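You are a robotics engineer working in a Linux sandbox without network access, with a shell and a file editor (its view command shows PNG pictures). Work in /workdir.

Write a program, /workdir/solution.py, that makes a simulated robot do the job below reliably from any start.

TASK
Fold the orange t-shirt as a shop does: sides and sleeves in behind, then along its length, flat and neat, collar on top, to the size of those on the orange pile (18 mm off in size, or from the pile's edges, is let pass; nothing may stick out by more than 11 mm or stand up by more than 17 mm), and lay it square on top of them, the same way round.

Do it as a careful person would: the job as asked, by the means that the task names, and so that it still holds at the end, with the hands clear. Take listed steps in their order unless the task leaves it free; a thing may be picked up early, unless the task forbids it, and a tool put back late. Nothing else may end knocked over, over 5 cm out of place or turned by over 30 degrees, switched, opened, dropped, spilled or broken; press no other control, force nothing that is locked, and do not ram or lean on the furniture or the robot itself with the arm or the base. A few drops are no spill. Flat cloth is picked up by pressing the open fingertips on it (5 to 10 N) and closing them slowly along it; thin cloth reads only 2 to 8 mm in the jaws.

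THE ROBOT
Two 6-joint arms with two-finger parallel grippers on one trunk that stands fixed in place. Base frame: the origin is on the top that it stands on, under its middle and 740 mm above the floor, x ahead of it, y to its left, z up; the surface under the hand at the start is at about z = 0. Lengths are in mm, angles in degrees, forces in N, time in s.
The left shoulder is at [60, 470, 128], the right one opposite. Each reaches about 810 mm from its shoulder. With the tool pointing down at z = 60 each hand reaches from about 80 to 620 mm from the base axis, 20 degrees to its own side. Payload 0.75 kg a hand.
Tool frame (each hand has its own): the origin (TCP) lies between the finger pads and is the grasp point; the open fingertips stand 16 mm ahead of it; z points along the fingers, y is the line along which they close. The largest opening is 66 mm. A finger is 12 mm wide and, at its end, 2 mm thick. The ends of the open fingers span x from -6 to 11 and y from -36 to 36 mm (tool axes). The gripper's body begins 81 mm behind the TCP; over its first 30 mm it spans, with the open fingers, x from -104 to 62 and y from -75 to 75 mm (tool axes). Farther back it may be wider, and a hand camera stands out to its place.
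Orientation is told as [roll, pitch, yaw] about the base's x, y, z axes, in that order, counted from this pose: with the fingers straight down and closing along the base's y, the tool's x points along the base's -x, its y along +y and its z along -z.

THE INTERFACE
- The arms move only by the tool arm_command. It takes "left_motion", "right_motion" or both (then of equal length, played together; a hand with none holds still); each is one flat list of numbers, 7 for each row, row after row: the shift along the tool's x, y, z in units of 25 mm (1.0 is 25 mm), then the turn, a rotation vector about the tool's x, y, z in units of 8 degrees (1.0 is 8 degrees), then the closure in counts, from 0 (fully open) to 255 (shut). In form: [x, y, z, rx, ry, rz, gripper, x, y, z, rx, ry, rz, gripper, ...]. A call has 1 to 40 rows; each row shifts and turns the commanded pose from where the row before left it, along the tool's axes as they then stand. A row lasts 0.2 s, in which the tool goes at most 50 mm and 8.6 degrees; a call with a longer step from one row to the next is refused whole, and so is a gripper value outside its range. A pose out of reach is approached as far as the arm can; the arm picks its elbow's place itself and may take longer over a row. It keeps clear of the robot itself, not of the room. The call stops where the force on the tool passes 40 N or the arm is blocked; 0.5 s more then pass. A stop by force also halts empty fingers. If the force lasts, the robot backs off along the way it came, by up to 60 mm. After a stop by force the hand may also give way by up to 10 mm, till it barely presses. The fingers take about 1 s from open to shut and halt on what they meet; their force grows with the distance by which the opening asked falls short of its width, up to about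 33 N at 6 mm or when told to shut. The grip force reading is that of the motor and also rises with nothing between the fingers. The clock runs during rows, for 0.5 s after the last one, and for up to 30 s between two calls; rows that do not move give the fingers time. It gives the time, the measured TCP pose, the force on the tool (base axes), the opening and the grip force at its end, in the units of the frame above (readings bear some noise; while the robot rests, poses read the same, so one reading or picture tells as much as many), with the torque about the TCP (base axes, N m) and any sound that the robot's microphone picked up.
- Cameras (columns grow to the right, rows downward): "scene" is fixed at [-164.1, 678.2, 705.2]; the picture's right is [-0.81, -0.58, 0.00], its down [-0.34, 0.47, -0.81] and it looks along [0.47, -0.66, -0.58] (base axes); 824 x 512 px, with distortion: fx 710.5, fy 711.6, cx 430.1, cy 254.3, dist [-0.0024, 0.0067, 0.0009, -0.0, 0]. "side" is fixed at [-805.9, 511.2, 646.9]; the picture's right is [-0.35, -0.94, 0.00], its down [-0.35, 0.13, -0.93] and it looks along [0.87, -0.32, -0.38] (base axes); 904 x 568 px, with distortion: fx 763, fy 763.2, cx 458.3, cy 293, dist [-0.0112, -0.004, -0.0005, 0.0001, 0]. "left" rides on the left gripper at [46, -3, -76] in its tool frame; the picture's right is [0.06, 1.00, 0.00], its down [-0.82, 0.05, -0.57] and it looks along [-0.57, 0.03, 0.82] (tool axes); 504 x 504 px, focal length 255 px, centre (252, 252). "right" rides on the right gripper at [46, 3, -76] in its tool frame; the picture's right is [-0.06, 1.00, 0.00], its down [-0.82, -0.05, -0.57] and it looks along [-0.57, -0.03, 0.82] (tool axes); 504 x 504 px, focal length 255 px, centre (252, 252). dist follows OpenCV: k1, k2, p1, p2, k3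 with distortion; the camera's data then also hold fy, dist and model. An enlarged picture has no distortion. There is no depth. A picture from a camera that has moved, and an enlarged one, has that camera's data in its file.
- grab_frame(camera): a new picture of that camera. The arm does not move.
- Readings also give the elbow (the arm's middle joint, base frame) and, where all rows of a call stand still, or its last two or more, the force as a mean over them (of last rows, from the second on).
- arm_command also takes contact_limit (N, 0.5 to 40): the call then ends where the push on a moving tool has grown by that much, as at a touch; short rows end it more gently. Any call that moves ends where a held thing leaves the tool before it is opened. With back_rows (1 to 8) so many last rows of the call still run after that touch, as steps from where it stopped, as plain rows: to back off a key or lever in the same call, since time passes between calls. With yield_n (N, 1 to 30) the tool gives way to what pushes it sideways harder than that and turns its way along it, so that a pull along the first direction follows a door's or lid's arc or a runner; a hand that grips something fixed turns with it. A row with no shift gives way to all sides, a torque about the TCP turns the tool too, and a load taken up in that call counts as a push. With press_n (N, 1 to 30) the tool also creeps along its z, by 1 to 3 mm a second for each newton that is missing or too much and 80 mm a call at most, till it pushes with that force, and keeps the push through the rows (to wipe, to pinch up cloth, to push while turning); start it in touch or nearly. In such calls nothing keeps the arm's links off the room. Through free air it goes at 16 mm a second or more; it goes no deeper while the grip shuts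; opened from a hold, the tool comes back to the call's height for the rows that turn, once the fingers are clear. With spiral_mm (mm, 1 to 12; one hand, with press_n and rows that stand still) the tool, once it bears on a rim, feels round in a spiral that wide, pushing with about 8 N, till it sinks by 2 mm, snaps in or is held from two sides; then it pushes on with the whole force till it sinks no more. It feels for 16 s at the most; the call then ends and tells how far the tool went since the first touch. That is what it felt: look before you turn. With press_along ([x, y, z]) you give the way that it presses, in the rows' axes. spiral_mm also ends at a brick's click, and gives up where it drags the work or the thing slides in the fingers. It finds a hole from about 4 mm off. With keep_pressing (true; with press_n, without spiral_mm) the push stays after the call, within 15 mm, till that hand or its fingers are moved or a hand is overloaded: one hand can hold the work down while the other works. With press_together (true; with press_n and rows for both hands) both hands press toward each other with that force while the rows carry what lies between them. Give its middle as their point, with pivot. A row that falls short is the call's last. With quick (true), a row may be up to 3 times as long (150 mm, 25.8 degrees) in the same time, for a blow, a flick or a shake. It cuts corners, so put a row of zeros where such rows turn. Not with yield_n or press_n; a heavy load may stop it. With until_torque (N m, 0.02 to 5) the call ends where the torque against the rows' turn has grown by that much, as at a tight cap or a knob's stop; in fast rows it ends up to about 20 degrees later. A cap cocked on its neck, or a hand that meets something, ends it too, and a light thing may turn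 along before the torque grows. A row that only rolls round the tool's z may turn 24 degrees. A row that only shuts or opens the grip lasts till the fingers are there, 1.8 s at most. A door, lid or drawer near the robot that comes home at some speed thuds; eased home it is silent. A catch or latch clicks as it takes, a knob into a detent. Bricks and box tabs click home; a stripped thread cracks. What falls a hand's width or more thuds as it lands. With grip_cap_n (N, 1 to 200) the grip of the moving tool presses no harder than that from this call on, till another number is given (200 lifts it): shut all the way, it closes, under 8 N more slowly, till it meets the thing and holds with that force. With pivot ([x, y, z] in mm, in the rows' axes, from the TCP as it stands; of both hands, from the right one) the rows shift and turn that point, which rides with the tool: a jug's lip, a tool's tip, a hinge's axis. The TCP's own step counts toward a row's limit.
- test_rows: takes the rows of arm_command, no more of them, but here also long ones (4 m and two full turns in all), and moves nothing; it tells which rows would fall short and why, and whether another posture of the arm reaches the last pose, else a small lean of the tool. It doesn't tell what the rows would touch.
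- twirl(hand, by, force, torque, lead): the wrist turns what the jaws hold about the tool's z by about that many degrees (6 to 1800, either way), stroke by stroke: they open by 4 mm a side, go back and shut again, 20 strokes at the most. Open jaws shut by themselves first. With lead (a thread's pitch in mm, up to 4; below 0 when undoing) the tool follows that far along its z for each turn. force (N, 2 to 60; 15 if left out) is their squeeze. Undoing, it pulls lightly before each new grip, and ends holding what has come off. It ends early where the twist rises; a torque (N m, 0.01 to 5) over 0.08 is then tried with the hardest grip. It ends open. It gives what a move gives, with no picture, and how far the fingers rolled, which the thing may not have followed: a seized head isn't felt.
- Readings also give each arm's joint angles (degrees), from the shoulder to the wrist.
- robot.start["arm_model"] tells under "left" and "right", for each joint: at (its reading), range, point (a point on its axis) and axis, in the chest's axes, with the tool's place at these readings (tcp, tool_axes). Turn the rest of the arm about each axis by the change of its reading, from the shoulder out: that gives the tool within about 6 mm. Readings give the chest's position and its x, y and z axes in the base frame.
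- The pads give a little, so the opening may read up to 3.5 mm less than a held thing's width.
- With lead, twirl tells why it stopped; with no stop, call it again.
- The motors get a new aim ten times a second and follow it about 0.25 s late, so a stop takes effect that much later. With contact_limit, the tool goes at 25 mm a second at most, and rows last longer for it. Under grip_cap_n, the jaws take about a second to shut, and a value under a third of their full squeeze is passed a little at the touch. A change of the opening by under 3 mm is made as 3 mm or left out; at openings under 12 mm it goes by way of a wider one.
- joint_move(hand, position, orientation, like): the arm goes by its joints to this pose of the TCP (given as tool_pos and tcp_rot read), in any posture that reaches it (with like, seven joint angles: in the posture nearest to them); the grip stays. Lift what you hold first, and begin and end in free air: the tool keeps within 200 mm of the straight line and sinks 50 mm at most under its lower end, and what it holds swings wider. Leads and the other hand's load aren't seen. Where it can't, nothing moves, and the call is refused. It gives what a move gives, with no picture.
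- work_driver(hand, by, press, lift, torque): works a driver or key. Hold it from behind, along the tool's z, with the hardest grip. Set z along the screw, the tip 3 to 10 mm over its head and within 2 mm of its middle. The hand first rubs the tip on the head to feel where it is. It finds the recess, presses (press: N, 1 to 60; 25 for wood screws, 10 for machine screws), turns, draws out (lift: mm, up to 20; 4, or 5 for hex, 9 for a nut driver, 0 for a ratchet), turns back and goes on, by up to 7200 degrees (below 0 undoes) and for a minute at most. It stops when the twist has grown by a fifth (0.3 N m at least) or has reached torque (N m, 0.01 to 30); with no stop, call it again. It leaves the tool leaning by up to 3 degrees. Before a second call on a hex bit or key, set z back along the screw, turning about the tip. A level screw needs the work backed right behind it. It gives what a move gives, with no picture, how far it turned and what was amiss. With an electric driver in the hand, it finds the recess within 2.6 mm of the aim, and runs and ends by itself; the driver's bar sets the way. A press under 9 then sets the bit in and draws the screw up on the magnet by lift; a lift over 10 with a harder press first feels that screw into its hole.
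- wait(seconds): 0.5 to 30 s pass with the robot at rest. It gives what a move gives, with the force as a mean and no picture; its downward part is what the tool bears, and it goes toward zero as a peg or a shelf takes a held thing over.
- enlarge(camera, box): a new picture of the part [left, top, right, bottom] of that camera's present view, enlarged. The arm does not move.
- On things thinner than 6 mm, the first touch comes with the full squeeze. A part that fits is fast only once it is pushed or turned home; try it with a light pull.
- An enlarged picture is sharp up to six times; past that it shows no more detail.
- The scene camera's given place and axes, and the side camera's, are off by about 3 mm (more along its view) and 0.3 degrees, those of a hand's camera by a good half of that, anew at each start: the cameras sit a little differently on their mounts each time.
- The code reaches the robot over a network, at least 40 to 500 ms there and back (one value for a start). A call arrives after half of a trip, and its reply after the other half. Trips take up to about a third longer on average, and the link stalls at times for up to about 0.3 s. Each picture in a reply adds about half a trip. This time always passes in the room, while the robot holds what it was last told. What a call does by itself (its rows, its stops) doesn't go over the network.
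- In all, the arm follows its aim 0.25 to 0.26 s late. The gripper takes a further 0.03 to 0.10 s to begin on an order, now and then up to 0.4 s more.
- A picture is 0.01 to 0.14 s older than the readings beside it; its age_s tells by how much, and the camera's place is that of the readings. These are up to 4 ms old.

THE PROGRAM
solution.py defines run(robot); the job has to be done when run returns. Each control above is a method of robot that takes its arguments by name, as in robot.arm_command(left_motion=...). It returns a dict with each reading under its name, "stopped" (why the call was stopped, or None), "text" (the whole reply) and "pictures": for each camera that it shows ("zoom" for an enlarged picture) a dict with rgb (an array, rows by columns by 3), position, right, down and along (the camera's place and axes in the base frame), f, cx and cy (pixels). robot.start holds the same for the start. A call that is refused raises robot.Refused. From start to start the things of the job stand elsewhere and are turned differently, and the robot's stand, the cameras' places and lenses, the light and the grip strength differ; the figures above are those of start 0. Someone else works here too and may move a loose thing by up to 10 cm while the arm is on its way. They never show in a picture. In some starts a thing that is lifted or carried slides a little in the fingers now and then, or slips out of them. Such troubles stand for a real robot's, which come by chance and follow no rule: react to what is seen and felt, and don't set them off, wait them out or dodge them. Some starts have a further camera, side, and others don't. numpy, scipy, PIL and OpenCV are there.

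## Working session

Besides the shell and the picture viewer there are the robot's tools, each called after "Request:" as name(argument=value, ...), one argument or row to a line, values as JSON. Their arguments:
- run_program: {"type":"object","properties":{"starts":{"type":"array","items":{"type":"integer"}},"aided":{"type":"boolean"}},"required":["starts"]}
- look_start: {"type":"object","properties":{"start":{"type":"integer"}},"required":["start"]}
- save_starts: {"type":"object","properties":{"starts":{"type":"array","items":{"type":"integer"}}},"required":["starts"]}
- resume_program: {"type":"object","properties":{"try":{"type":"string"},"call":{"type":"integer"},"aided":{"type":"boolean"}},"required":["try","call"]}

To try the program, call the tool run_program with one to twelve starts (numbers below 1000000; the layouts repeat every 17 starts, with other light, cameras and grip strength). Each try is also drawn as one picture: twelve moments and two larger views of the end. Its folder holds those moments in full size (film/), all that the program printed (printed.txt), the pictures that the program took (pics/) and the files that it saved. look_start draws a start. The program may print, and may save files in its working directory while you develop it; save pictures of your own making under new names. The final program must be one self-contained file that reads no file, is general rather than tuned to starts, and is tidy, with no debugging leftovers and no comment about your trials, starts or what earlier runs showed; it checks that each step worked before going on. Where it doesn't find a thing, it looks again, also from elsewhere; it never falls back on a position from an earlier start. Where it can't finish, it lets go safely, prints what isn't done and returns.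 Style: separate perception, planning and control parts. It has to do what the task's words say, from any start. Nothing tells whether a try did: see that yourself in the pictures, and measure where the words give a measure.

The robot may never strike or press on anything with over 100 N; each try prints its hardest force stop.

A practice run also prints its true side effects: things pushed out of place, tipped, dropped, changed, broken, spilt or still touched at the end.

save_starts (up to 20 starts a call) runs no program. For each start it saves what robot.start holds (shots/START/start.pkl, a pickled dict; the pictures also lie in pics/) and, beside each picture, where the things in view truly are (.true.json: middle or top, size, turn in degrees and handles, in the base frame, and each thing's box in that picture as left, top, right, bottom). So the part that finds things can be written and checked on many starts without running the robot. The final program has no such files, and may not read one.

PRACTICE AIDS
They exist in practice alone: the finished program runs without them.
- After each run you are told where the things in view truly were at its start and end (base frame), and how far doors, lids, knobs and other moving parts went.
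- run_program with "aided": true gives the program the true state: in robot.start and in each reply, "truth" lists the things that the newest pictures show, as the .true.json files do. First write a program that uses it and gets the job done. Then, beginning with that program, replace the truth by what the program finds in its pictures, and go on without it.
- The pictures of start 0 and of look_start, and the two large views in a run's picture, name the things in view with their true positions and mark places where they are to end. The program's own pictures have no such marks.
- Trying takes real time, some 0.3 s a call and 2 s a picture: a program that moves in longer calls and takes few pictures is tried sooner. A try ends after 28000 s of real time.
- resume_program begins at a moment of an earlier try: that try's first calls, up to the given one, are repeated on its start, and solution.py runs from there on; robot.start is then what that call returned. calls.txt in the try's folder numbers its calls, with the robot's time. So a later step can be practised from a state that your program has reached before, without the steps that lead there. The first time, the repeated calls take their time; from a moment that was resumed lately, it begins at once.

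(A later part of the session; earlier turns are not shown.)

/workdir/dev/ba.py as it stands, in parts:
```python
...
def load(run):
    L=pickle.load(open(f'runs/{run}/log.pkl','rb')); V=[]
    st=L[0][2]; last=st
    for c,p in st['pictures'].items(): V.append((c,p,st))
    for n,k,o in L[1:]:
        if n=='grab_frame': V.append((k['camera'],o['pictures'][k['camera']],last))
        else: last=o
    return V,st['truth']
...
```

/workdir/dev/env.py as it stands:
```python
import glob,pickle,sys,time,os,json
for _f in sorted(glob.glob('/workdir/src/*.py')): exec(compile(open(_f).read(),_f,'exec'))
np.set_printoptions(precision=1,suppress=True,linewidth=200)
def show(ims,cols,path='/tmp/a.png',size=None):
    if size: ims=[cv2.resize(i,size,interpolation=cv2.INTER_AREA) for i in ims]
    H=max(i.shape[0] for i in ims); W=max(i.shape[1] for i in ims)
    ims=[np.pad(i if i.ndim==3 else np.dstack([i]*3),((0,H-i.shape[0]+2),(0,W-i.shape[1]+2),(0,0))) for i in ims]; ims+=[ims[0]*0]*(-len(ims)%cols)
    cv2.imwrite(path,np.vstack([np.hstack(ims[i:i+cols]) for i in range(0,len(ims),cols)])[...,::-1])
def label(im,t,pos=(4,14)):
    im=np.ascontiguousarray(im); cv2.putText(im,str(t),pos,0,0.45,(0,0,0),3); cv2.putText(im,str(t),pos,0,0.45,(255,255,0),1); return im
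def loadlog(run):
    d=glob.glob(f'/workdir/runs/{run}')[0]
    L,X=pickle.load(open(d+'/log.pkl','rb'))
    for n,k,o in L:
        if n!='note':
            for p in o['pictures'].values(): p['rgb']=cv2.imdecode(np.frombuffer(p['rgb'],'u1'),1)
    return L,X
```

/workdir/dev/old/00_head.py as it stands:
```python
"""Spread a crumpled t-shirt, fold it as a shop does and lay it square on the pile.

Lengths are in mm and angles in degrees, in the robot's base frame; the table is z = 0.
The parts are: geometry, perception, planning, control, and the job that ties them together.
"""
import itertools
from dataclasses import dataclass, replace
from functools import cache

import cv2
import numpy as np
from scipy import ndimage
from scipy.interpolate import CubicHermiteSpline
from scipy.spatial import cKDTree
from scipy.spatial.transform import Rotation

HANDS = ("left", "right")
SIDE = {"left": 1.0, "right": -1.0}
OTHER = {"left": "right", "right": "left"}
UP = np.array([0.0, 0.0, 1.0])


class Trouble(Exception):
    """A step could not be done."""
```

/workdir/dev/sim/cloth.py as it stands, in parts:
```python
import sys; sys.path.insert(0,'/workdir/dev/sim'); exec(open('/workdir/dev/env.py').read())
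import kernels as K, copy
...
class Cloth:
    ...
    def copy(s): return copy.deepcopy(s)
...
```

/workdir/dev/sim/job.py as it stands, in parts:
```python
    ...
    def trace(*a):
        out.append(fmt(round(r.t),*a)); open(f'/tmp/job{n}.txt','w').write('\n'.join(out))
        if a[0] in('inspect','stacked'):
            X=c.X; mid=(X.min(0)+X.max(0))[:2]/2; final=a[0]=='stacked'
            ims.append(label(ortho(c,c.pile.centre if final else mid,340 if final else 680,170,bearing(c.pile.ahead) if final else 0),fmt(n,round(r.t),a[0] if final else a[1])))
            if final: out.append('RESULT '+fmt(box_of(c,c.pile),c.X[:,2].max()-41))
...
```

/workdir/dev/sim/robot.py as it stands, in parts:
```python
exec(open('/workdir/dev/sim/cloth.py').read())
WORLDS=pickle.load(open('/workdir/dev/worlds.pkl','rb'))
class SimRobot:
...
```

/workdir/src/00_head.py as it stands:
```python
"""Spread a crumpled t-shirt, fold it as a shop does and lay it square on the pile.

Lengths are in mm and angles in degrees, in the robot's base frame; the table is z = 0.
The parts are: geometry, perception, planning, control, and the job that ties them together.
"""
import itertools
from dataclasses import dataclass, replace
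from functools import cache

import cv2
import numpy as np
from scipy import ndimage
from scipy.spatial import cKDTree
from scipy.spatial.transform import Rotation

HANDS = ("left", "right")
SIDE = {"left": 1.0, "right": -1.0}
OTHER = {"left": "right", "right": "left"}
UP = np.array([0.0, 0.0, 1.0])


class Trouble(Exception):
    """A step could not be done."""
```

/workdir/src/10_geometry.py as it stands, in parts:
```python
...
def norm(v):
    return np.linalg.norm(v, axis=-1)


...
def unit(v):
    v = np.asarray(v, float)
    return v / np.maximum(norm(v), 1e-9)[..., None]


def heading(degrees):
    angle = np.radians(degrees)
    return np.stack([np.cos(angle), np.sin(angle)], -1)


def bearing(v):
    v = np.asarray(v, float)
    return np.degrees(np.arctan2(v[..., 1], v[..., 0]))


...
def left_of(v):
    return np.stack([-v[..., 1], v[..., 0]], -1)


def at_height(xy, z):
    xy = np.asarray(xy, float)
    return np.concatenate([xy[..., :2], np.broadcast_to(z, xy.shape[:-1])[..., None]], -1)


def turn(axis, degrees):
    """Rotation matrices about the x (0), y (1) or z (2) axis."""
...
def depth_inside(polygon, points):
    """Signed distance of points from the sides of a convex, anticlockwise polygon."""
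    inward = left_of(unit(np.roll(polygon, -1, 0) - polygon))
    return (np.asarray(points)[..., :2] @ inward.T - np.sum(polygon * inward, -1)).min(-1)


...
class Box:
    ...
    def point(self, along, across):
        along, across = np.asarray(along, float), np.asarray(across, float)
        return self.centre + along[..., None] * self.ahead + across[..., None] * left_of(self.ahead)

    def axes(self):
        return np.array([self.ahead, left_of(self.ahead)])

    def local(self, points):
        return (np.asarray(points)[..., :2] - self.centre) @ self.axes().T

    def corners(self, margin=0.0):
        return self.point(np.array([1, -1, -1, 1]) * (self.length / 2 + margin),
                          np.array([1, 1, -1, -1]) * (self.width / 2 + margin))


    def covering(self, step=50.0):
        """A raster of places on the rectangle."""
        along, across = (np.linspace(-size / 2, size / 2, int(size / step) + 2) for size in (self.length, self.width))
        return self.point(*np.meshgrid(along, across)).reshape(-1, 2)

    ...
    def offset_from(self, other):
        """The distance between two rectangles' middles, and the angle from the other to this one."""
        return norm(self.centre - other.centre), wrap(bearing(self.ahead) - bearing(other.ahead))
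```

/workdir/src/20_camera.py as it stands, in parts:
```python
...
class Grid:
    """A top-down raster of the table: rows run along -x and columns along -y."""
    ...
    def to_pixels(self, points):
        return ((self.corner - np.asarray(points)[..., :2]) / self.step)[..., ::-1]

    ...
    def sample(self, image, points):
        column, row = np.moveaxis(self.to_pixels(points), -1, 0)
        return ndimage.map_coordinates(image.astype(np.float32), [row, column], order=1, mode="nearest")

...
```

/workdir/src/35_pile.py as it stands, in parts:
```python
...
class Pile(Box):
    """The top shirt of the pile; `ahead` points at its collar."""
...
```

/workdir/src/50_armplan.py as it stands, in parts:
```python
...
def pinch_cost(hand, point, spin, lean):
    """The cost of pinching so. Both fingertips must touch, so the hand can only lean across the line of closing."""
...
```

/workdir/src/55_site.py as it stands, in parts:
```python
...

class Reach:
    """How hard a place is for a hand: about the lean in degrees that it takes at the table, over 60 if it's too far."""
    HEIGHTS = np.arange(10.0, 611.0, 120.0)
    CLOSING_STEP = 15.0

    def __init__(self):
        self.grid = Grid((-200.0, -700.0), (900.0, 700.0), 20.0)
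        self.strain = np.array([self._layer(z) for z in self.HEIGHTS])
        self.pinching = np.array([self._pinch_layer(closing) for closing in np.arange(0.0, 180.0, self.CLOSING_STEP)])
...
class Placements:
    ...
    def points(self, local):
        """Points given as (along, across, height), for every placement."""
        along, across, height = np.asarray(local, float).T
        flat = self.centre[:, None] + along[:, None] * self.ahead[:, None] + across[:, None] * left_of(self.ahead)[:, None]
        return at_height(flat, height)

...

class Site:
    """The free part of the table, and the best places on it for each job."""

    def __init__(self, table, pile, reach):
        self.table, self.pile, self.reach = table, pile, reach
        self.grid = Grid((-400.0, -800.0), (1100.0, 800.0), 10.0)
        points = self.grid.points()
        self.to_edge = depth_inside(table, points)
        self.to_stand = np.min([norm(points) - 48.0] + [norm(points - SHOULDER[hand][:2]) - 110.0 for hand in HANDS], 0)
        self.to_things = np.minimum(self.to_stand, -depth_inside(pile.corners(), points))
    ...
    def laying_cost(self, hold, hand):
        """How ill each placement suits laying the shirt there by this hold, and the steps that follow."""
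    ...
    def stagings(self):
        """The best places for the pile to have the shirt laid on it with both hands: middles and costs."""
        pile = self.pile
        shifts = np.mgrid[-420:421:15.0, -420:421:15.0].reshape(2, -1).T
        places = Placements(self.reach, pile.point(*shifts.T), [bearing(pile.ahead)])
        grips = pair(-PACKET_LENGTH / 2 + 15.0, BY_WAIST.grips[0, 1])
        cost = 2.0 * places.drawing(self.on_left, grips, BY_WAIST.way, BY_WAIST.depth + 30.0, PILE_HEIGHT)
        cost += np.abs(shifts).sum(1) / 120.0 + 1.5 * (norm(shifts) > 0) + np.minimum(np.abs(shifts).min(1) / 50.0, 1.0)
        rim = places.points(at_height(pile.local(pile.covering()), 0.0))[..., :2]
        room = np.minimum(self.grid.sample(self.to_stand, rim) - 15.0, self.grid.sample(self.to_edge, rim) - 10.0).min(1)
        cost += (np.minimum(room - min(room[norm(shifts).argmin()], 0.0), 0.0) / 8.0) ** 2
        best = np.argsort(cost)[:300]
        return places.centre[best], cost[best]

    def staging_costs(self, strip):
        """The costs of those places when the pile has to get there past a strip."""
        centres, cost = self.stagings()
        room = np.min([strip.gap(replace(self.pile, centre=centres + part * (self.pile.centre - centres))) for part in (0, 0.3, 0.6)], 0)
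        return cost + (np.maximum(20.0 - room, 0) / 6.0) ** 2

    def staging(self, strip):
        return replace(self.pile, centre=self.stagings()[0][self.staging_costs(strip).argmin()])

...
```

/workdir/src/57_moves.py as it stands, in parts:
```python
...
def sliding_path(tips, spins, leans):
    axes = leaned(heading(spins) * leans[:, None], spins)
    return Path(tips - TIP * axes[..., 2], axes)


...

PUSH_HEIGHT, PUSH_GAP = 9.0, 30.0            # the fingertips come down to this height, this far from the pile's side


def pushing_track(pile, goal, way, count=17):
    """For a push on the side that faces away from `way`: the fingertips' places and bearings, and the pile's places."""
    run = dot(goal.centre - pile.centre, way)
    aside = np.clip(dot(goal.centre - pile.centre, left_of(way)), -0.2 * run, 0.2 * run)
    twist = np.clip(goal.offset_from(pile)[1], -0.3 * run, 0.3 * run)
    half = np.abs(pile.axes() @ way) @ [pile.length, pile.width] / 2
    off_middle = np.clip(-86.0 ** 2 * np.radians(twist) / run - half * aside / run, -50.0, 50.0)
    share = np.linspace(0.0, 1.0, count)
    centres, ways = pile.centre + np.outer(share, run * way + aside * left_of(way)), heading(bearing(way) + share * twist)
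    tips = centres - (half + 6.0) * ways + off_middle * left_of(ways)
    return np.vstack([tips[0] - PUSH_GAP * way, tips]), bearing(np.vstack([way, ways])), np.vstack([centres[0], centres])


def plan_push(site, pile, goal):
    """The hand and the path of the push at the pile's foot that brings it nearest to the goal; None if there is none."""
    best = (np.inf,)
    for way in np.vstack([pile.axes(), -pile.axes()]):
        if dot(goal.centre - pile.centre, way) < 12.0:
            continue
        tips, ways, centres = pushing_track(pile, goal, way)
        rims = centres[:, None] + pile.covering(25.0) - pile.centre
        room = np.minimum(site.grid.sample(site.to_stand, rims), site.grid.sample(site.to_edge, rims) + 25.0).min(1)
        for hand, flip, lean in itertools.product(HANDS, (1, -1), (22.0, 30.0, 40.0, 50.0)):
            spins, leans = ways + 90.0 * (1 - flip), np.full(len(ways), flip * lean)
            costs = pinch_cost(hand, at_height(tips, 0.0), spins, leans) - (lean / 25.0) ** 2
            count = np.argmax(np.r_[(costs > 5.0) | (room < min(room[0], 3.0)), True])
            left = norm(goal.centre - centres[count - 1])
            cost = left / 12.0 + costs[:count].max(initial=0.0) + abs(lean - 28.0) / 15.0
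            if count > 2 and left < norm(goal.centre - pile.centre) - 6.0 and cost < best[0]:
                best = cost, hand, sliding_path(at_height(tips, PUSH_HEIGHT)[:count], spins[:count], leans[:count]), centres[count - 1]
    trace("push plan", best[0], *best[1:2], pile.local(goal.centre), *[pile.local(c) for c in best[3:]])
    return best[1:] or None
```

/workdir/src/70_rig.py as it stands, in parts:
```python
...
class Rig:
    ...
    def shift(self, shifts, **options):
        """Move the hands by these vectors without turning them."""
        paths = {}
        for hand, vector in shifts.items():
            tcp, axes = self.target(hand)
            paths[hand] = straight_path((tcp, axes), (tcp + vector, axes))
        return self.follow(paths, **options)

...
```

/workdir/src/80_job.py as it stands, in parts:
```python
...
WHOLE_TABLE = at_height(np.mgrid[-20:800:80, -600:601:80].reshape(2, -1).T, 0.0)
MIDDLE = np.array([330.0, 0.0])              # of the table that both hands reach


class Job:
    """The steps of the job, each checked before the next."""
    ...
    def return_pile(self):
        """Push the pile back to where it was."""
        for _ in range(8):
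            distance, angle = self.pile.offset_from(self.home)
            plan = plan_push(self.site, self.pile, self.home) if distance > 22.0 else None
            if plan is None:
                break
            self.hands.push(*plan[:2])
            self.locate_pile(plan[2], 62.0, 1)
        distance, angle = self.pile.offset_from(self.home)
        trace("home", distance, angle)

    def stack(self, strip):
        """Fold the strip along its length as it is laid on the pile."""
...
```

```bash
cd /workdir; cat src/20_camera.py
```

```text
# =============================================================================
# Perception: cameras
# =============================================================================

class Grid:
    """A top-down raster of the table: rows run along -x and columns along -y."""

    def __init__(self, low, high, step):
        self.step = float(step)
        self.corner = np.array(high, float)
        self.shape = tuple(np.ceil((self.corner - low) / step).astype(int) + 1)

    def to_table(self, pixels):
        return self.corner - np.asarray(pixels, float)[..., ::-1] * self.step

    def to_pixels(self, points):
        return ((self.corner - np.asarray(points)[..., :2]) / self.step)[..., ::-1]

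    def points(self):
        rows, columns = np.indices(self.shape)
        return self.to_table(np.stack([columns, rows], -1))

    def fill(self, polygon):
        mask = np.zeros(self.shape, np.uint8)
        cv2.fillPoly(mask, [np.round(self.to_pixels(polygon) * 16).astype(np.int32)], 1, shift=4)
        return mask > 0

    def sample(self, image, points):
        column, row = np.moveaxis(self.to_pixels(points), -1, 0)
        return ndimage.map_coordinates(image.astype(np.float32), [row, column], order=1, mode="nearest")

    def disc(self, radius):
        size = 2 * int(round(radius / self.step)) + 1
        return cv2.getStructuringElement(cv2.MORPH_ELLIPSE, (size, size))

    def morph(self, mask, operation, radius):
        return cv2.morphologyEx(mask.astype(np.uint8), operation, self.disc(radius)) > 0


def is_orange(rgb):
    red, green, blue = np.moveaxis(cv2.GaussianBlur(rgb, (0, 0), 0.6).astype(np.float32), -1, 0)
    return (red > 1.42 * green) & (red > 2.0 * blue) & (red - blue > 24)


def is_dark(rgb):
    return (cv2.GaussianBlur(rgb, (0, 0), 0.8).max(-1) < 62) & ~is_orange(rgb)


class Calibration:
    """Corrections for the arms' joint readings and for each camera's mount."""
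    JOINT_SPREAD = np.array([1.0, 0.6, 0.6, 2.5, 2.0, 2.5])
    HAND_MOUNT_SPREAD = np.array([1.5, 1.5, 1.5, 0.15, 0.15, 0.15])
    FIXED_MOUNT_SPREAD = np.array([3.0, 3.0, 3.0, 0.3, 0.3, 0.3])

    def __init__(self, start):
        self.cameras = list(HANDS) + [name for name in start["pictures"] if name not in HANDS]
        self.spread = np.array([self.JOINT_SPREAD] * 2 + [self.HAND_MOUNT_SPREAD] * 2
                               + [self.FIXED_MOUNT_SPREAD] * (len(self.cameras) - 2))
        self.values = np.zeros_like(self.spread)
        self.mounts = {}
        for hand in HANDS:
            tcp, axes = read_pose(start, hand)
            position, camera = told_pose(start["pictures"][hand])
            self.mounts[hand] = axes.T @ (position - tcp), axes.T @ camera

    def joint_offsets(self, hand):
        return self.values[HANDS.index(hand)]

    def camera_on_tool(self, hand, tcp, axes):
        shift, mount = self.mounts[hand]
        return tcp + axes @ shift, axes @ mount

    def camera_pose(self, name, position, axes):
        """The true place and axes of a camera, from those that it tells."""
        if name in HANDS:
            shift, mount = self.mounts[name]
            tool = axes @ mount.T
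            joints = inverse(name, position - tool @ shift, tool)
            position, axes = self.camera_on_tool(name, *forward(name, joints + self.joint_offsets(name)))
        error = self.values[2 + self.cameras.index(name)]
        return position + axes @ error[:3], axes @ from_rotvec(error[3:])


def read_pose(reading, hand):
    rotation = Rotation.from_euler("xyz", reading[hand + "_tcp_rot"], degrees=True).as_matrix()
    return np.array(reading[hand + "_tool_pos"], float), rotation @ TOOL_DOWN


def told_pose(picture):
    axes = np.column_stack([picture["right"], picture["down"], picture["along"]])
    return np.array(picture["position"], float), Rotation.from_matrix(axes).as_matrix()


class View:
    """One picture, with the camera that took it."""

    def __init__(self, name, picture, calibration):
        self.name = name
        self.rgb = np.ascontiguousarray(picture["rgb"], np.uint8)
        self.focal = np.array([picture["f"], picture.get("fy", picture["f"])], float)
        self.middle = np.array([picture["cx"], picture["cy"]], float) - 0.5
        self.whole = self.rgb.shape[:2] == (504, 504) and self.focal[0] < 300
        self.told = told_pose(picture)
        if "dist" in picture:
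            matrix = np.array([[self.focal[0], 0, self.middle[0]], [0, self.focal[1], self.middle[1]], [0, 0, 1]])
            self.rgb = cv2.undistort(self.rgb, matrix, np.array(picture["dist"], float))
        self.recalibrate(calibration)

    def recalibrate(self, calibration):
        self.position, self.axes = calibration.camera_pose(self.name, *self.told)

    def project(self, points):
        local = (points - self.position) @ self.axes
        pixels = local[..., :2] / np.maximum(local[..., 2:], 1e-3) * self.focal + self.middle
        return np.clip(pixels, -1e4, 1e4)

    def rays(self, pixels):
        flat = (np.asarray(pixels, float) - self.middle) / self.focal
        return unit(at_height(flat, 1.0) @ self.axes.T)

    def on_plane(self, pixels, z):
        rays = self.rays(pixels)
        return (self.position + rays * ((z - self.position[2]) / np.minimum(rays[..., 2:], -1e-3)))[..., :2]

    def top_down(self, image, grid, z, outside=0):
        """An image of this view as it falls on the plane at height z."""
        pixels = self.project(at_height(grid.points(), z)).astype(np.float32)
        return cv2.remap(image, pixels, None, cv2.INTER_LINEAR, borderValue=outside)


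def cloth_features(view, height=35.0):
    """SIFT features on the cloth in a top-down copy of the view: places, descriptors, camera rays."""
    spots = np.argwhere(is_orange(view.rgb))[::7, ::-1]
    places = view.on_plane(spots, height)
    places = places[norm(places - [250.0, 0.0]) < 750]
    if len(places) < 100:
        return None
    grid = Grid(places.min(0) - 30, places.max(0) + 30, 1.2)
    image = view.top_down(view.rgb, grid, height)
    mask = cv2.dilate(cv2.morphologyEx(is_orange(image).astype(np.uint8), cv2.MORPH_CLOSE,
                                       np.ones((51, 51), np.uint8)), grid.disc(3))
    mask[grid.morph(grid.morph(is_dark(image), cv2.MORPH_OPEN, 14), cv2.MORPH_DILATE, 12)] = 0
    grey = image[..., 0] // 2 + image[..., 1] // 2
    sift = cv2.SIFT_create(contrastThreshold=0.008, edgeThreshold=8)
    points = list({point.pt: point for point in sift.detect(grey, mask) if point.size >= 2.6}.values())
    if len(points) < 10:
        return None
    for point in points:
        point.angle = 0.0
    points, descriptors = sift.compute(grey, points)
    places = grid.to_table([point.pt for point in points])
    descriptors = np.sqrt(descriptors / np.maximum(descriptors.sum(1, keepdims=True), 1e-6))
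    return places, descriptors, unit(at_height(places, height) - view.position) @ view.axes


def match_features(first, second, most=40):
    """Index pairs of features that look alike and lie near each other."""
    likeness = first[1] @ second[1].T
    likeness[norm(first[0][:, None] - second[0]) > 110] = 0.0
    best = likeness.argmax(1)
    runner_up, winner = np.sqrt(np.maximum(2 - 2 * np.sort(likeness, 1)[:, -2:].T, 1e-9))
    good = (likeness.argmax(0)[best] == np.arange(len(best))) & (winner < 0.75 * runner_up) & (winner < 0.5)
    chosen = np.nonzero(good)[0]
    chosen = chosen[np.argsort((winner / runner_up)[chosen])[:most]]
    return (chosen, best[chosen]) if len(chosen) >= 6 else None


def calibrate(calibration, views):
    """Fit the corrections so that all views agree on the cloth; returns the share of matches that do."""
    features = [cloth_features(view) for view in views]
    index, rays = [], []
    for i, j in itertools.combinations([k for k, found in enumerate(features) if found], 2):
        pair = match_features(features[i], features[j])
        if pair:
            index += [(i, j)] * len(pair[0])
            rays.append(np.stack([features[i][2][pair[0]], features[j][2][pair[1]]], 1))
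    if len(index) < 60:
        return 0.0
    index, rays = np.array(index), np.concatenate(rays)

    def mismatch(values):
        calibration.values = values.reshape(-1, 6)
        poses = [calibration.camera_pose(view.name, *view.told) for view in views]
        origin, axes = (np.array(part)[index] for part in zip(*poses))
        ray = np.einsum("nkij,nkj->nki", axes, rays)
        slope = ray[..., :2] / ray[..., 2:]
        hit = origin[..., :2] + slope * (35.0 - origin[..., 2:])
        gap, parallax = hit[:, 0] - hit[:, 1], slope[:, 0] - slope[:, 1]
        rise = -np.sum(gap * parallax, 1) / (np.sum(parallax ** 2, 1) + 50.0 ** -2)
        return np.column_stack([gap + parallax * rise[:, None], rise / 50.0])

    values, spread = calibration.values.ravel().copy(), calibration.spread.ravel()
    for scale in (40, 25, 15, 8, 5, 3, 2, 2, 2):
        error = mismatch(values)
        weight = np.repeat(0.35 / (1 + (norm(error) / scale) ** 2), 3)
        slopes = np.column_stack([(mismatch(values + step) - error).ravel() / 0.01
                                  for step in 0.01 * np.eye(len(values))]) * weight[:, None]
        values = values - np.linalg.solve(slopes.T @ slopes + np.diag(spread ** -2.0),
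                                          slopes.T @ (error.ravel() * weight) + values / spread ** 2)
    agreement = np.mean(norm(mismatch(values)) < 3.0)
    for view in views:
        view.recalibrate(calibration)
    return agreement
```

```bash
cd /workdir; export OMP_NUM_THREADS=1; python3 - <<'E'
import re
p='src/57_moves.py'; s=open(p).read()
s=s[:s.index("PUSH_HEIGHT, PUSH_GAP")]+'''def pushing_track(pile, push, run, twist, count=25):
    """For a push that moves and turns the pile by so much: the fingertips' places and bearings, and the pile's places."""
    way, facing, touch = (vector @ pile.axes() for vector in push)
    touch = touch - left_of(way) * np.clip(PILE_GYRATION ** 2 * np.radians(twist) / run, -45.0, 45.0)
    share = np.r_[0.0, np.linspace(0.0, 1.0, count)]
    centres = pile.centre + np.outer(share, run * way)
    tips = centres + turn(2, share * twist)[:, :2, :2] @ touch
    tips[0] -= PUSH_GAP * facing
    return tips, bearing(facing) + share * twist, centres


def plan_push(way_home, pile):
    """The hand and the path of the best push towards home, and where it leaves the pile; None if no push helps."""
    best = (way_home.effort(pile.centre) - 0.3,)
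    for push, run in itertools.product(PUSHES, np.arange(15.0, 400.0, 7.5)):
        rest = way_home.effort(pile.centre + run * push.way @ pile.axes()) + run / 1000.0
        if rest >= best[0]:
            continue
        twist = np.clip(way_home.home.offset_from(pile)[1], -0.25 * run, 0.25 * run) * (0.0 in push.way)
        tips, facings, centres = pushing_track(pile, push, run, twist)
        if way_home.cramped(centres[3:]).any():
            continue
        for hand, flip in itertools.product(HANDS, (1, -1)):
            spins, costs = pushing_costs(hand, flip, tips, facings)
            if costs.min(1).max() < 5.0 and rest + costs.min(1).max() / 10.0 < best[0]:
                leans = flip * ndimage.gaussian_filter1d(PUSH_LEANS[costs.argmin(1)], 1.5, mode="nearest")
                best = rest + costs.min(1).max() / 10.0, hand, sliding_path(at_height(tips, PUSH_HEIGHT), spins, leans), centres[-1]
    trace("push plan", way_home.effort(pile.centre), best[0], *best[1:2], pile.local(way_home.home.centre), *[pile.local(c) for c in best[3:]])
    return best[1:] or None
'''
open(p,'w').write(s)
p='src/55_site.py'; s=open(p).read()
s=s.replace('''class Site:
''','''PUSH_HEIGHT, PUSH_GAP = 9.0, 30.0            # the fingertips come down to this height, this far from the pile's side
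PUSH_LEANS = np.arange(16.0, 53.0, 6.0)      # the fingers point under the pile, so that they touch its lowest shirt alone
PILE_GYRATION = 86.0                         # the mean lever of the friction under the pile
PILE_SIZE = np.array([PACKET_LENGTH, PACKET_WIDTH])


class Push(NamedTuple):
    """A push on a side of the pile, or with a corner between the open fingers; all is in the pile's axes."""
    way: np.ndarray                          # where the pile goes
    facing: np.ndarray                       # where the fingers point
    touch: np.ndarray                        # where the middle between the fingertips is


PUSH_STEPS = [np.array(step) for step in itertools.product((-1, 0, 1), repeat=2) if any(step)]
PUSHES = [Push(unit(step * PILE_SIZE), unit(step), -step * PILE_SIZE / 2 + unit(step) * (25.0 if all(step) else -6.0))
          for step in PUSH_STEPS]


def pushing_costs(hand, flip, tips, facings):
    """The hand's spins for pushing at these places, either way round, and the cost of each lean there."""
    spins = np.broadcast_to(facings + 90.0 * (1 - flip), len(tips))
    leans, spread = np.meshgrid(PUSH_LEANS, spins)
    costs = pinch_cost(hand, at_height(tips, 0.0)[:, None], spread, flip * leans)
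    return spins, costs - (leans / 25.0) ** 2 + ((leans - 27.0) / 20.0) ** 2


class WayHome:
    """For every place of the pile, about how many pushes it takes from there to where the pile belongs."""
    CELLS = 30

    def __init__(self, site, home):
        self.site, self.home, self.step = site, home, PILE_SIZE / 16.0
        cells = np.stack(np.mgrid[-self.CELLS:self.CELLS + 1, -self.CELLS:self.CELLS + 1], -1)
        centres = home.point(*np.moveaxis(cells * self.step, -1, 0))
        free = ~self.cramped(centres) & (norm(centres - MIDDLE) < 560.0)
        ables = []
        for push in PUSHES:
            tips, facing = centres[free] + push.touch @ home.axes(), bearing(push.facing @ home.axes())
            able = free.copy()
            able[free] = np.min([pushing_costs(hand, flip, tips, facing)[1] for hand in HANDS for flip in (1, -1)], (0, 2)) < 3.0
            ables.append(able & ndimage.shift(able, cells[0, 0] * 0 + 2 * np.sign(push.way), order=0))
        self.pushes = np.minimum((norm(cells * self.step) / 30.0) ** 2, 30.0)
        for _, (step, able) in itertools.product(range(4), zip(PUSH_STEPS, ables)):
            reached = self.pushes
            for _ in range(self.CELLS):
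                reached = np.where(able, ndimage.shift(reached, -step, order=0, cval=99.0) + 0.015, 99.0)
                self.pushes = np.minimum(self.pushes, reached + 1.0)

    def cramped(self, centres):
        """Whether the pile would meet the robot's stand or overhang the table at these places."""
        rim = self.home.covering(25.0) - self.home.centre
        room = [np.minimum(self.site.grid.sample(self.site.to_stand, places) - 8.0, self.site.grid.sample(self.site.to_edge, places) + 25.0).min(-1)
                for places in (centres[..., None, :] + rim, self.home.centre + rim)]
        return room[0] < min(room[1] - 3.0, 0.0)

    def effort(self, centres):
        cells = self.home.local(centres).reshape(-1, 2) / self.step + self.CELLS
        return ndimage.map_coordinates(self.pushes, cells.T, order=1, mode="nearest").reshape(np.shape(centres)[:-1])


class Site:
''').replace("cells[0, 0] * 0 + 2 * np.sign(push.way)","2 * np.sign(push.way)")
s=s.replace("cost += np.abs(shifts).sum(1) / 120.0 + 1.5 * (norm(shifts) > 0) + np.minimum(np.abs(shifts).min(1) / 50.0, 1.0)",
"cost += norm(shifts) / 150.0 + (norm(shifts) > 0) + WayHome(self, pile).effort(places.centre)")
s=s.replace('''class Reach:''','''MIDDLE = np.array([330.0, 0.0])              # of the table that both hands reach


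class Reach:''')
open(p,'w').write(s)
p='src/00_head.py'; s=open(p).read(); s=s.replace("from functools import cache\n","from functools import cache\nfrom typing import NamedTuple\n"); open(p,'w').write(s)
p='src/80_job.py'; s=open(p).read()
s=s.replace('MIDDLE = np.array([330.0, 0.0])              # of the table that both hands reach\n','')
s=s.replace('''        for _ in range(8):
            distance, angle = self.pile.offset_from(self.home)
            plan = plan_push(self.site, self.pile, self.home) if distance > 22.0 else None''','''        way_home = WayHome(self.site, self.home)
        for _ in range(8):
            distance, angle = self.pile.offset_from(self.home)
            plan = plan_push(way_home, self.pile) if distance > 24.0 else None''')
open(p,'w').write(s)
E
cat > /tmp/p2.py <<'E'
exec(open('/workdir/dev/env.py').read())
W=pickle.load(open('/workdir/dev/worlds.pkl','rb')); V=dict(relay=3.); reach=Reach(); ims=[]; trace=lambda *a:0
g=Grid((-120,-620),(800,620),4.); rng=np.random.default_rng(0)
for s in range(17):
    t=time.time(); table,pc,pa,heap=W[s]; pile=Pile(np.array(pc,float),heading(pa) if np.ndim(pa)==0 else np.array(pa),244.,215.,41.); site=Site(table,pile,reach); P=site.placements
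    im=np.where((depth_inside(table,g.points())>0)[...,None],(150,150,150),(60,60,60)).astype('u1'); im[site.grid.sample(site.to_stand,g.points())<0]=0
    poly=lambda p,c,t=1,cl=True:cv2.polylines(im,[g.to_pixels(p).round().astype(np.int32)],cl,c,t)
    sd=[(P.best(site.laying_cost(BY_SIDE[k],h)),k,h) for k in(1,-1) for h in HANDS]; (f,c),k,h=min(sd,key=lambda o:o[0][1])
    strip=replace(f,width=215.); G=site.staging(strip); t1=time.time(); wh=WayHome(site,pile); t2=time.time()
    e=wh.effort(g.points()); im[...,2]=np.where(e<8,255-25*np.minimum(e,8),im[...,2])
    out=[]
    for trial in range(4):
        p=replace(G,centre=G.centre+rng.normal(0,12,2)*(trial>0)); way=[p.centre]
        for n in range(8):
            pl=plan_push(wh,p) if p.offset_from(pile)[0]>24 else None
            if not pl: break
            p=replace(p,centre=pl[2]+rng.normal(0,6,2),ahead=heading(bearing(p.ahead)*0.5+0.5*(bearing(p.ahead)+pile.offset_from(p)[1]*2)+rng.normal(0,4))); way.append(p.centre)
        out.append((n,round(p.offset_from(pile)[0]))); poly(np.array(way),(0,0,0),1,False)
    poly(pile.corners(),(255,120,0),2); poly(strip.corners(),(0,255,0),2); poly(G.corners(),(255,255,0),2)
    ims.append(label(im,s)); print(s,pile.local(G.centre).round(),round(c),round(site.staging_costs(strip).min(),1),out,round(t1-t),round(t2-t1,1),round(time.time()-t2,1))
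show(ims,5)
E
python3 /tmp/p2.py
```

```text
0 [  0. 135.] 6 3.9 [(1, 4), (1, 5), (1, 21), (1, 8)] 4 0.6 0.3
1 [ 0. 90.] 7 3.6 [(1, 5), (1, 5), (1, 12), (1, 5)] 4 0.8 0.1
2 [135.  -0.] 8 3.8 [(1, 9), (2, 5), (2, 8), (1, 28)] 4 0.8 0.2
3 [-75. 210.] 10 6.4 [(3, 23), (3, 264), (3, 14), (3, 29)] 4 0.6 1.4
4 [-225.  135.] 9 6.1 [(0, 262), (0, 260), (2, 308), (1, 241)] 4 0.8 0.8
5 [-0. 45.] 8 3.6 [(1, 9), (1, 10), (1, 15), (1, 9)] 4 0.6 0.1
6 [-30. 195.] 9 6.4 [(1, 37), (1, 29), (1, 20), (1, 36)] 4 0.6 0.3
7 [-225.  180.] 9 7.0 [(1, 330), (1, 352), (1, 366), (1, 346)] 4 0.5 0.9
8 [ 0. 90.] 5 3.2 [(1, 12), (1, 15), (1, 10), (1, 14)] 4 0.6 0.1
9 [ 60. 210.] 10 5.6 [(1, 153), (2, 4), (2, 2), (2, 15)] 3 0.7 0.3
10 [  0. 225.] 9 5.2 [(1, 20), (1, 16), (1, 13), (1, 9)] 3 0.5 0.1
11 [0. 0.] 9 2.5 [(0, 0), (1, 22), (0, 4), (0, 12)] 4 0.7 0.0
12 [-300.  135.] 9 6.6 [(1, 386), (1, 402), (1, 401), (2, 389)] 4 0.8 0.3
13 [15. 15.] 6 3.0 [(0, 21), (1, 10), (0, 20), (1, 9)] 4 0.8 0.0
14 [-270.  225.] 10 6.1 [(0, 351), (0, 359), (0, 347), (0, 358)] 4 0.6 0.1
15 [ 60. 180.] 9 5.3 [(2, 3), (2, 2), (2, 7), (2, 8)] 4 0.7 0.3
16 [-135.  225.] 9 5.8 [(0, 262), (1, 115), (0, 265), (2, 13)] 4 0.7 0.7
```

View /tmp/a.png

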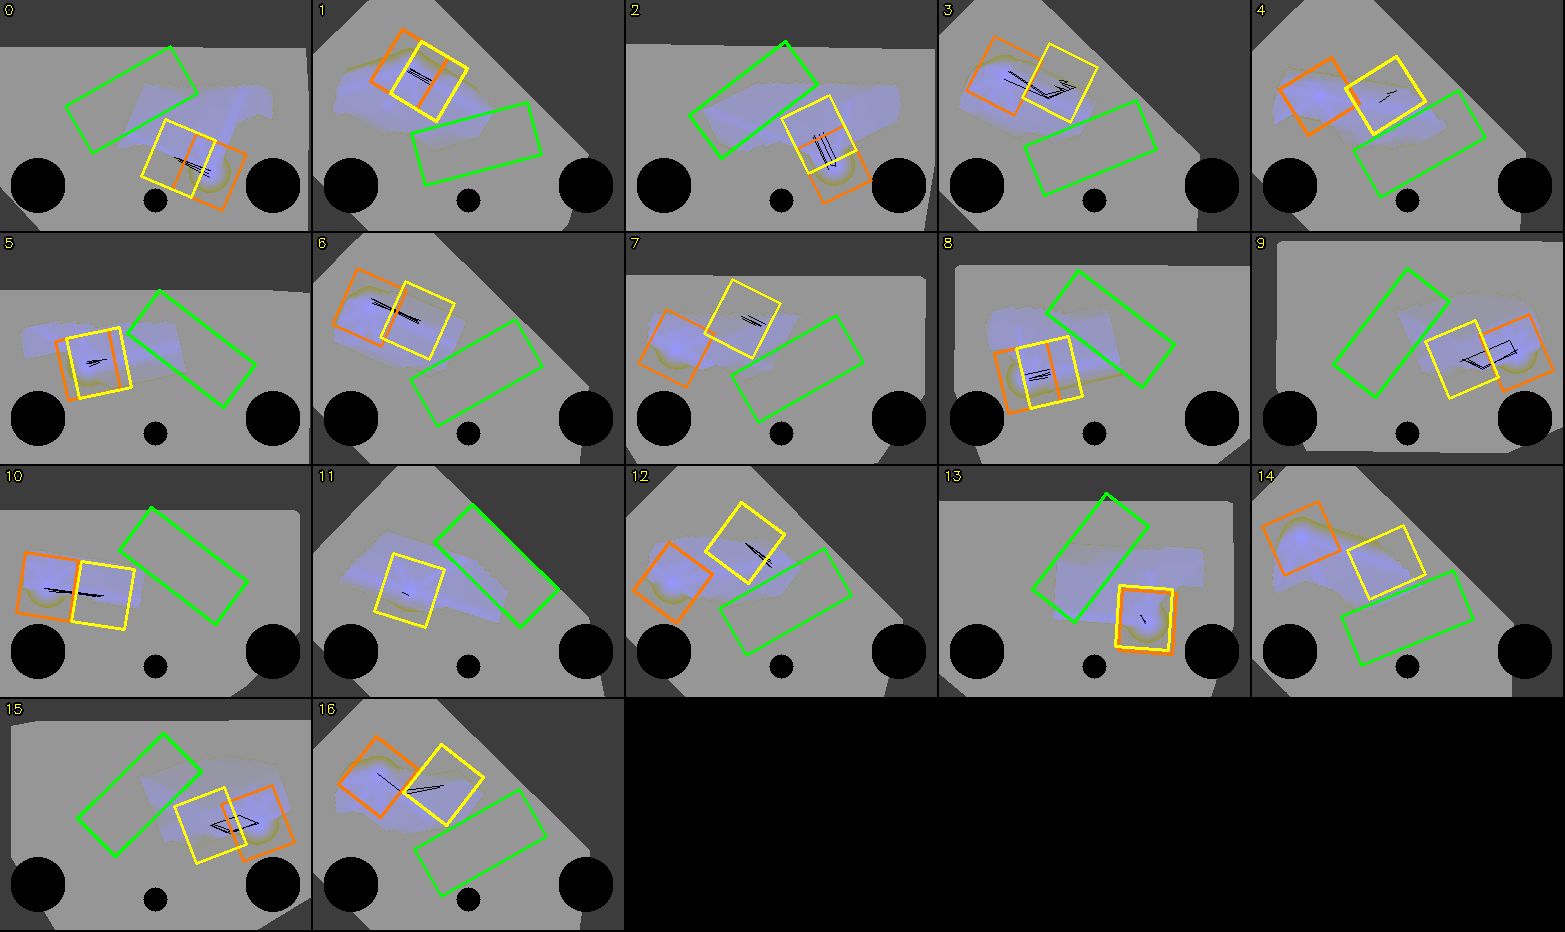

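```bash
cd /workdir; export OMP_NUM_THREADS=1; cat dev/recog.py dev/states.py; python3 dev/recog.py '012*' | tail -3
```

```text
exec(open('/workdir/dev/states.py').read()); exec(open('/workdir/dev/e6.py').read()); V=BASE
import multiprocessing as mp
S=[s for p in sys.argv[1:] for r in sorted(glob.glob('/workdir/runs/'+p)) if os.path.exists(r+'/log.pkl') for s in states(r.split('/')[-1]) if s['tag'] in('shake','lay','spread','hem','sleeve','trouble')]
def go(k):
    s=S[k]; n=Sighting(s['top']); marks=[]
    for g in spreading_grasps(n)[:2]:
        for p in g.points: marks.append((p[:2],(0,255,255) if g.hold is BY_HEM else (255,255,255)))
    return label(picture(s,150,720,marks),'c '*bool(n.collar)+(f'h{n.hem.width:.0f} ' if n.hem else '')+'UP '*n.face_up+'FLAT'*n.flat,(4,145))
with mp.get_context('fork').Pool(2) as p: show(p.map(go,range(len(S))),10)
# cache of all real inspections: top views with truth
exec(open('/workdir/dev/tops.py').read().split("if __name__")[0])
def states(run):
    f=f'/tmp/states_{run}.pkl'
    if not os.path.exists(f):
        out=[]
        for i in inspections(run):
            t=[t for t in i['truth'] or [] if t['name']=='orange t-shirt']; top=TopView(i['views'],pile=i['pile']); top.views=top.detail=None
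            out.append(dict(run=run,call=i['call'],tag=i['tag'],top=top,pile=i['pile'],truth=t[0] if t else None))
        pickle.dump(out,open(f,'wb'))
    return pickle.load(open(f,'rb'))
def allstates(pat): return [s for r in sorted(glob.glob('/workdir/runs/'+pat)) for s in states(r.split('/')[-1])]
def picture(s,px=255,span=680,marks=()):
    top=s['top']; P=top.grid.points()[top.mask]; c=(P.min(0)+P.max(0))/2; g=Grid(c-span/2,c+span/2,span/(px-1))
    im=cv2.remap(cv2.GaussianBlur(top.rgb,(0,0),0.5),top.grid.to_pixels(g.points()).astype('f4'),None,1)[:px,:px]; im=np.clip(im*(215/np.percentile(top.rgb[top.mask][:,0],70)),0,255).astype('u1')
    pt=lambda p:tuple(g.to_pixels(np.array(p,float)).round().astype(int).tolist())
    if s.get('truth'):
        for p,col in zip(s['truth']['own_corners']+[s['truth']['neck']],[(0,0,255)]*2+[(0,200,0)]*2+[(255,0,255)]): cv2.circle(im,pt(p),3,col,-1)
    for m,col in marks:
        if np.ndim(m)==1: cv2.circle(im,pt(m),6,col,1)
        else: cv2.polylines(im,[np.array([pt(p) for p in m],np.int32)],True,col,1)
    return label(im,f"{s['run'].replace('_start',':')} {s['call']} {s['tag']}")
```

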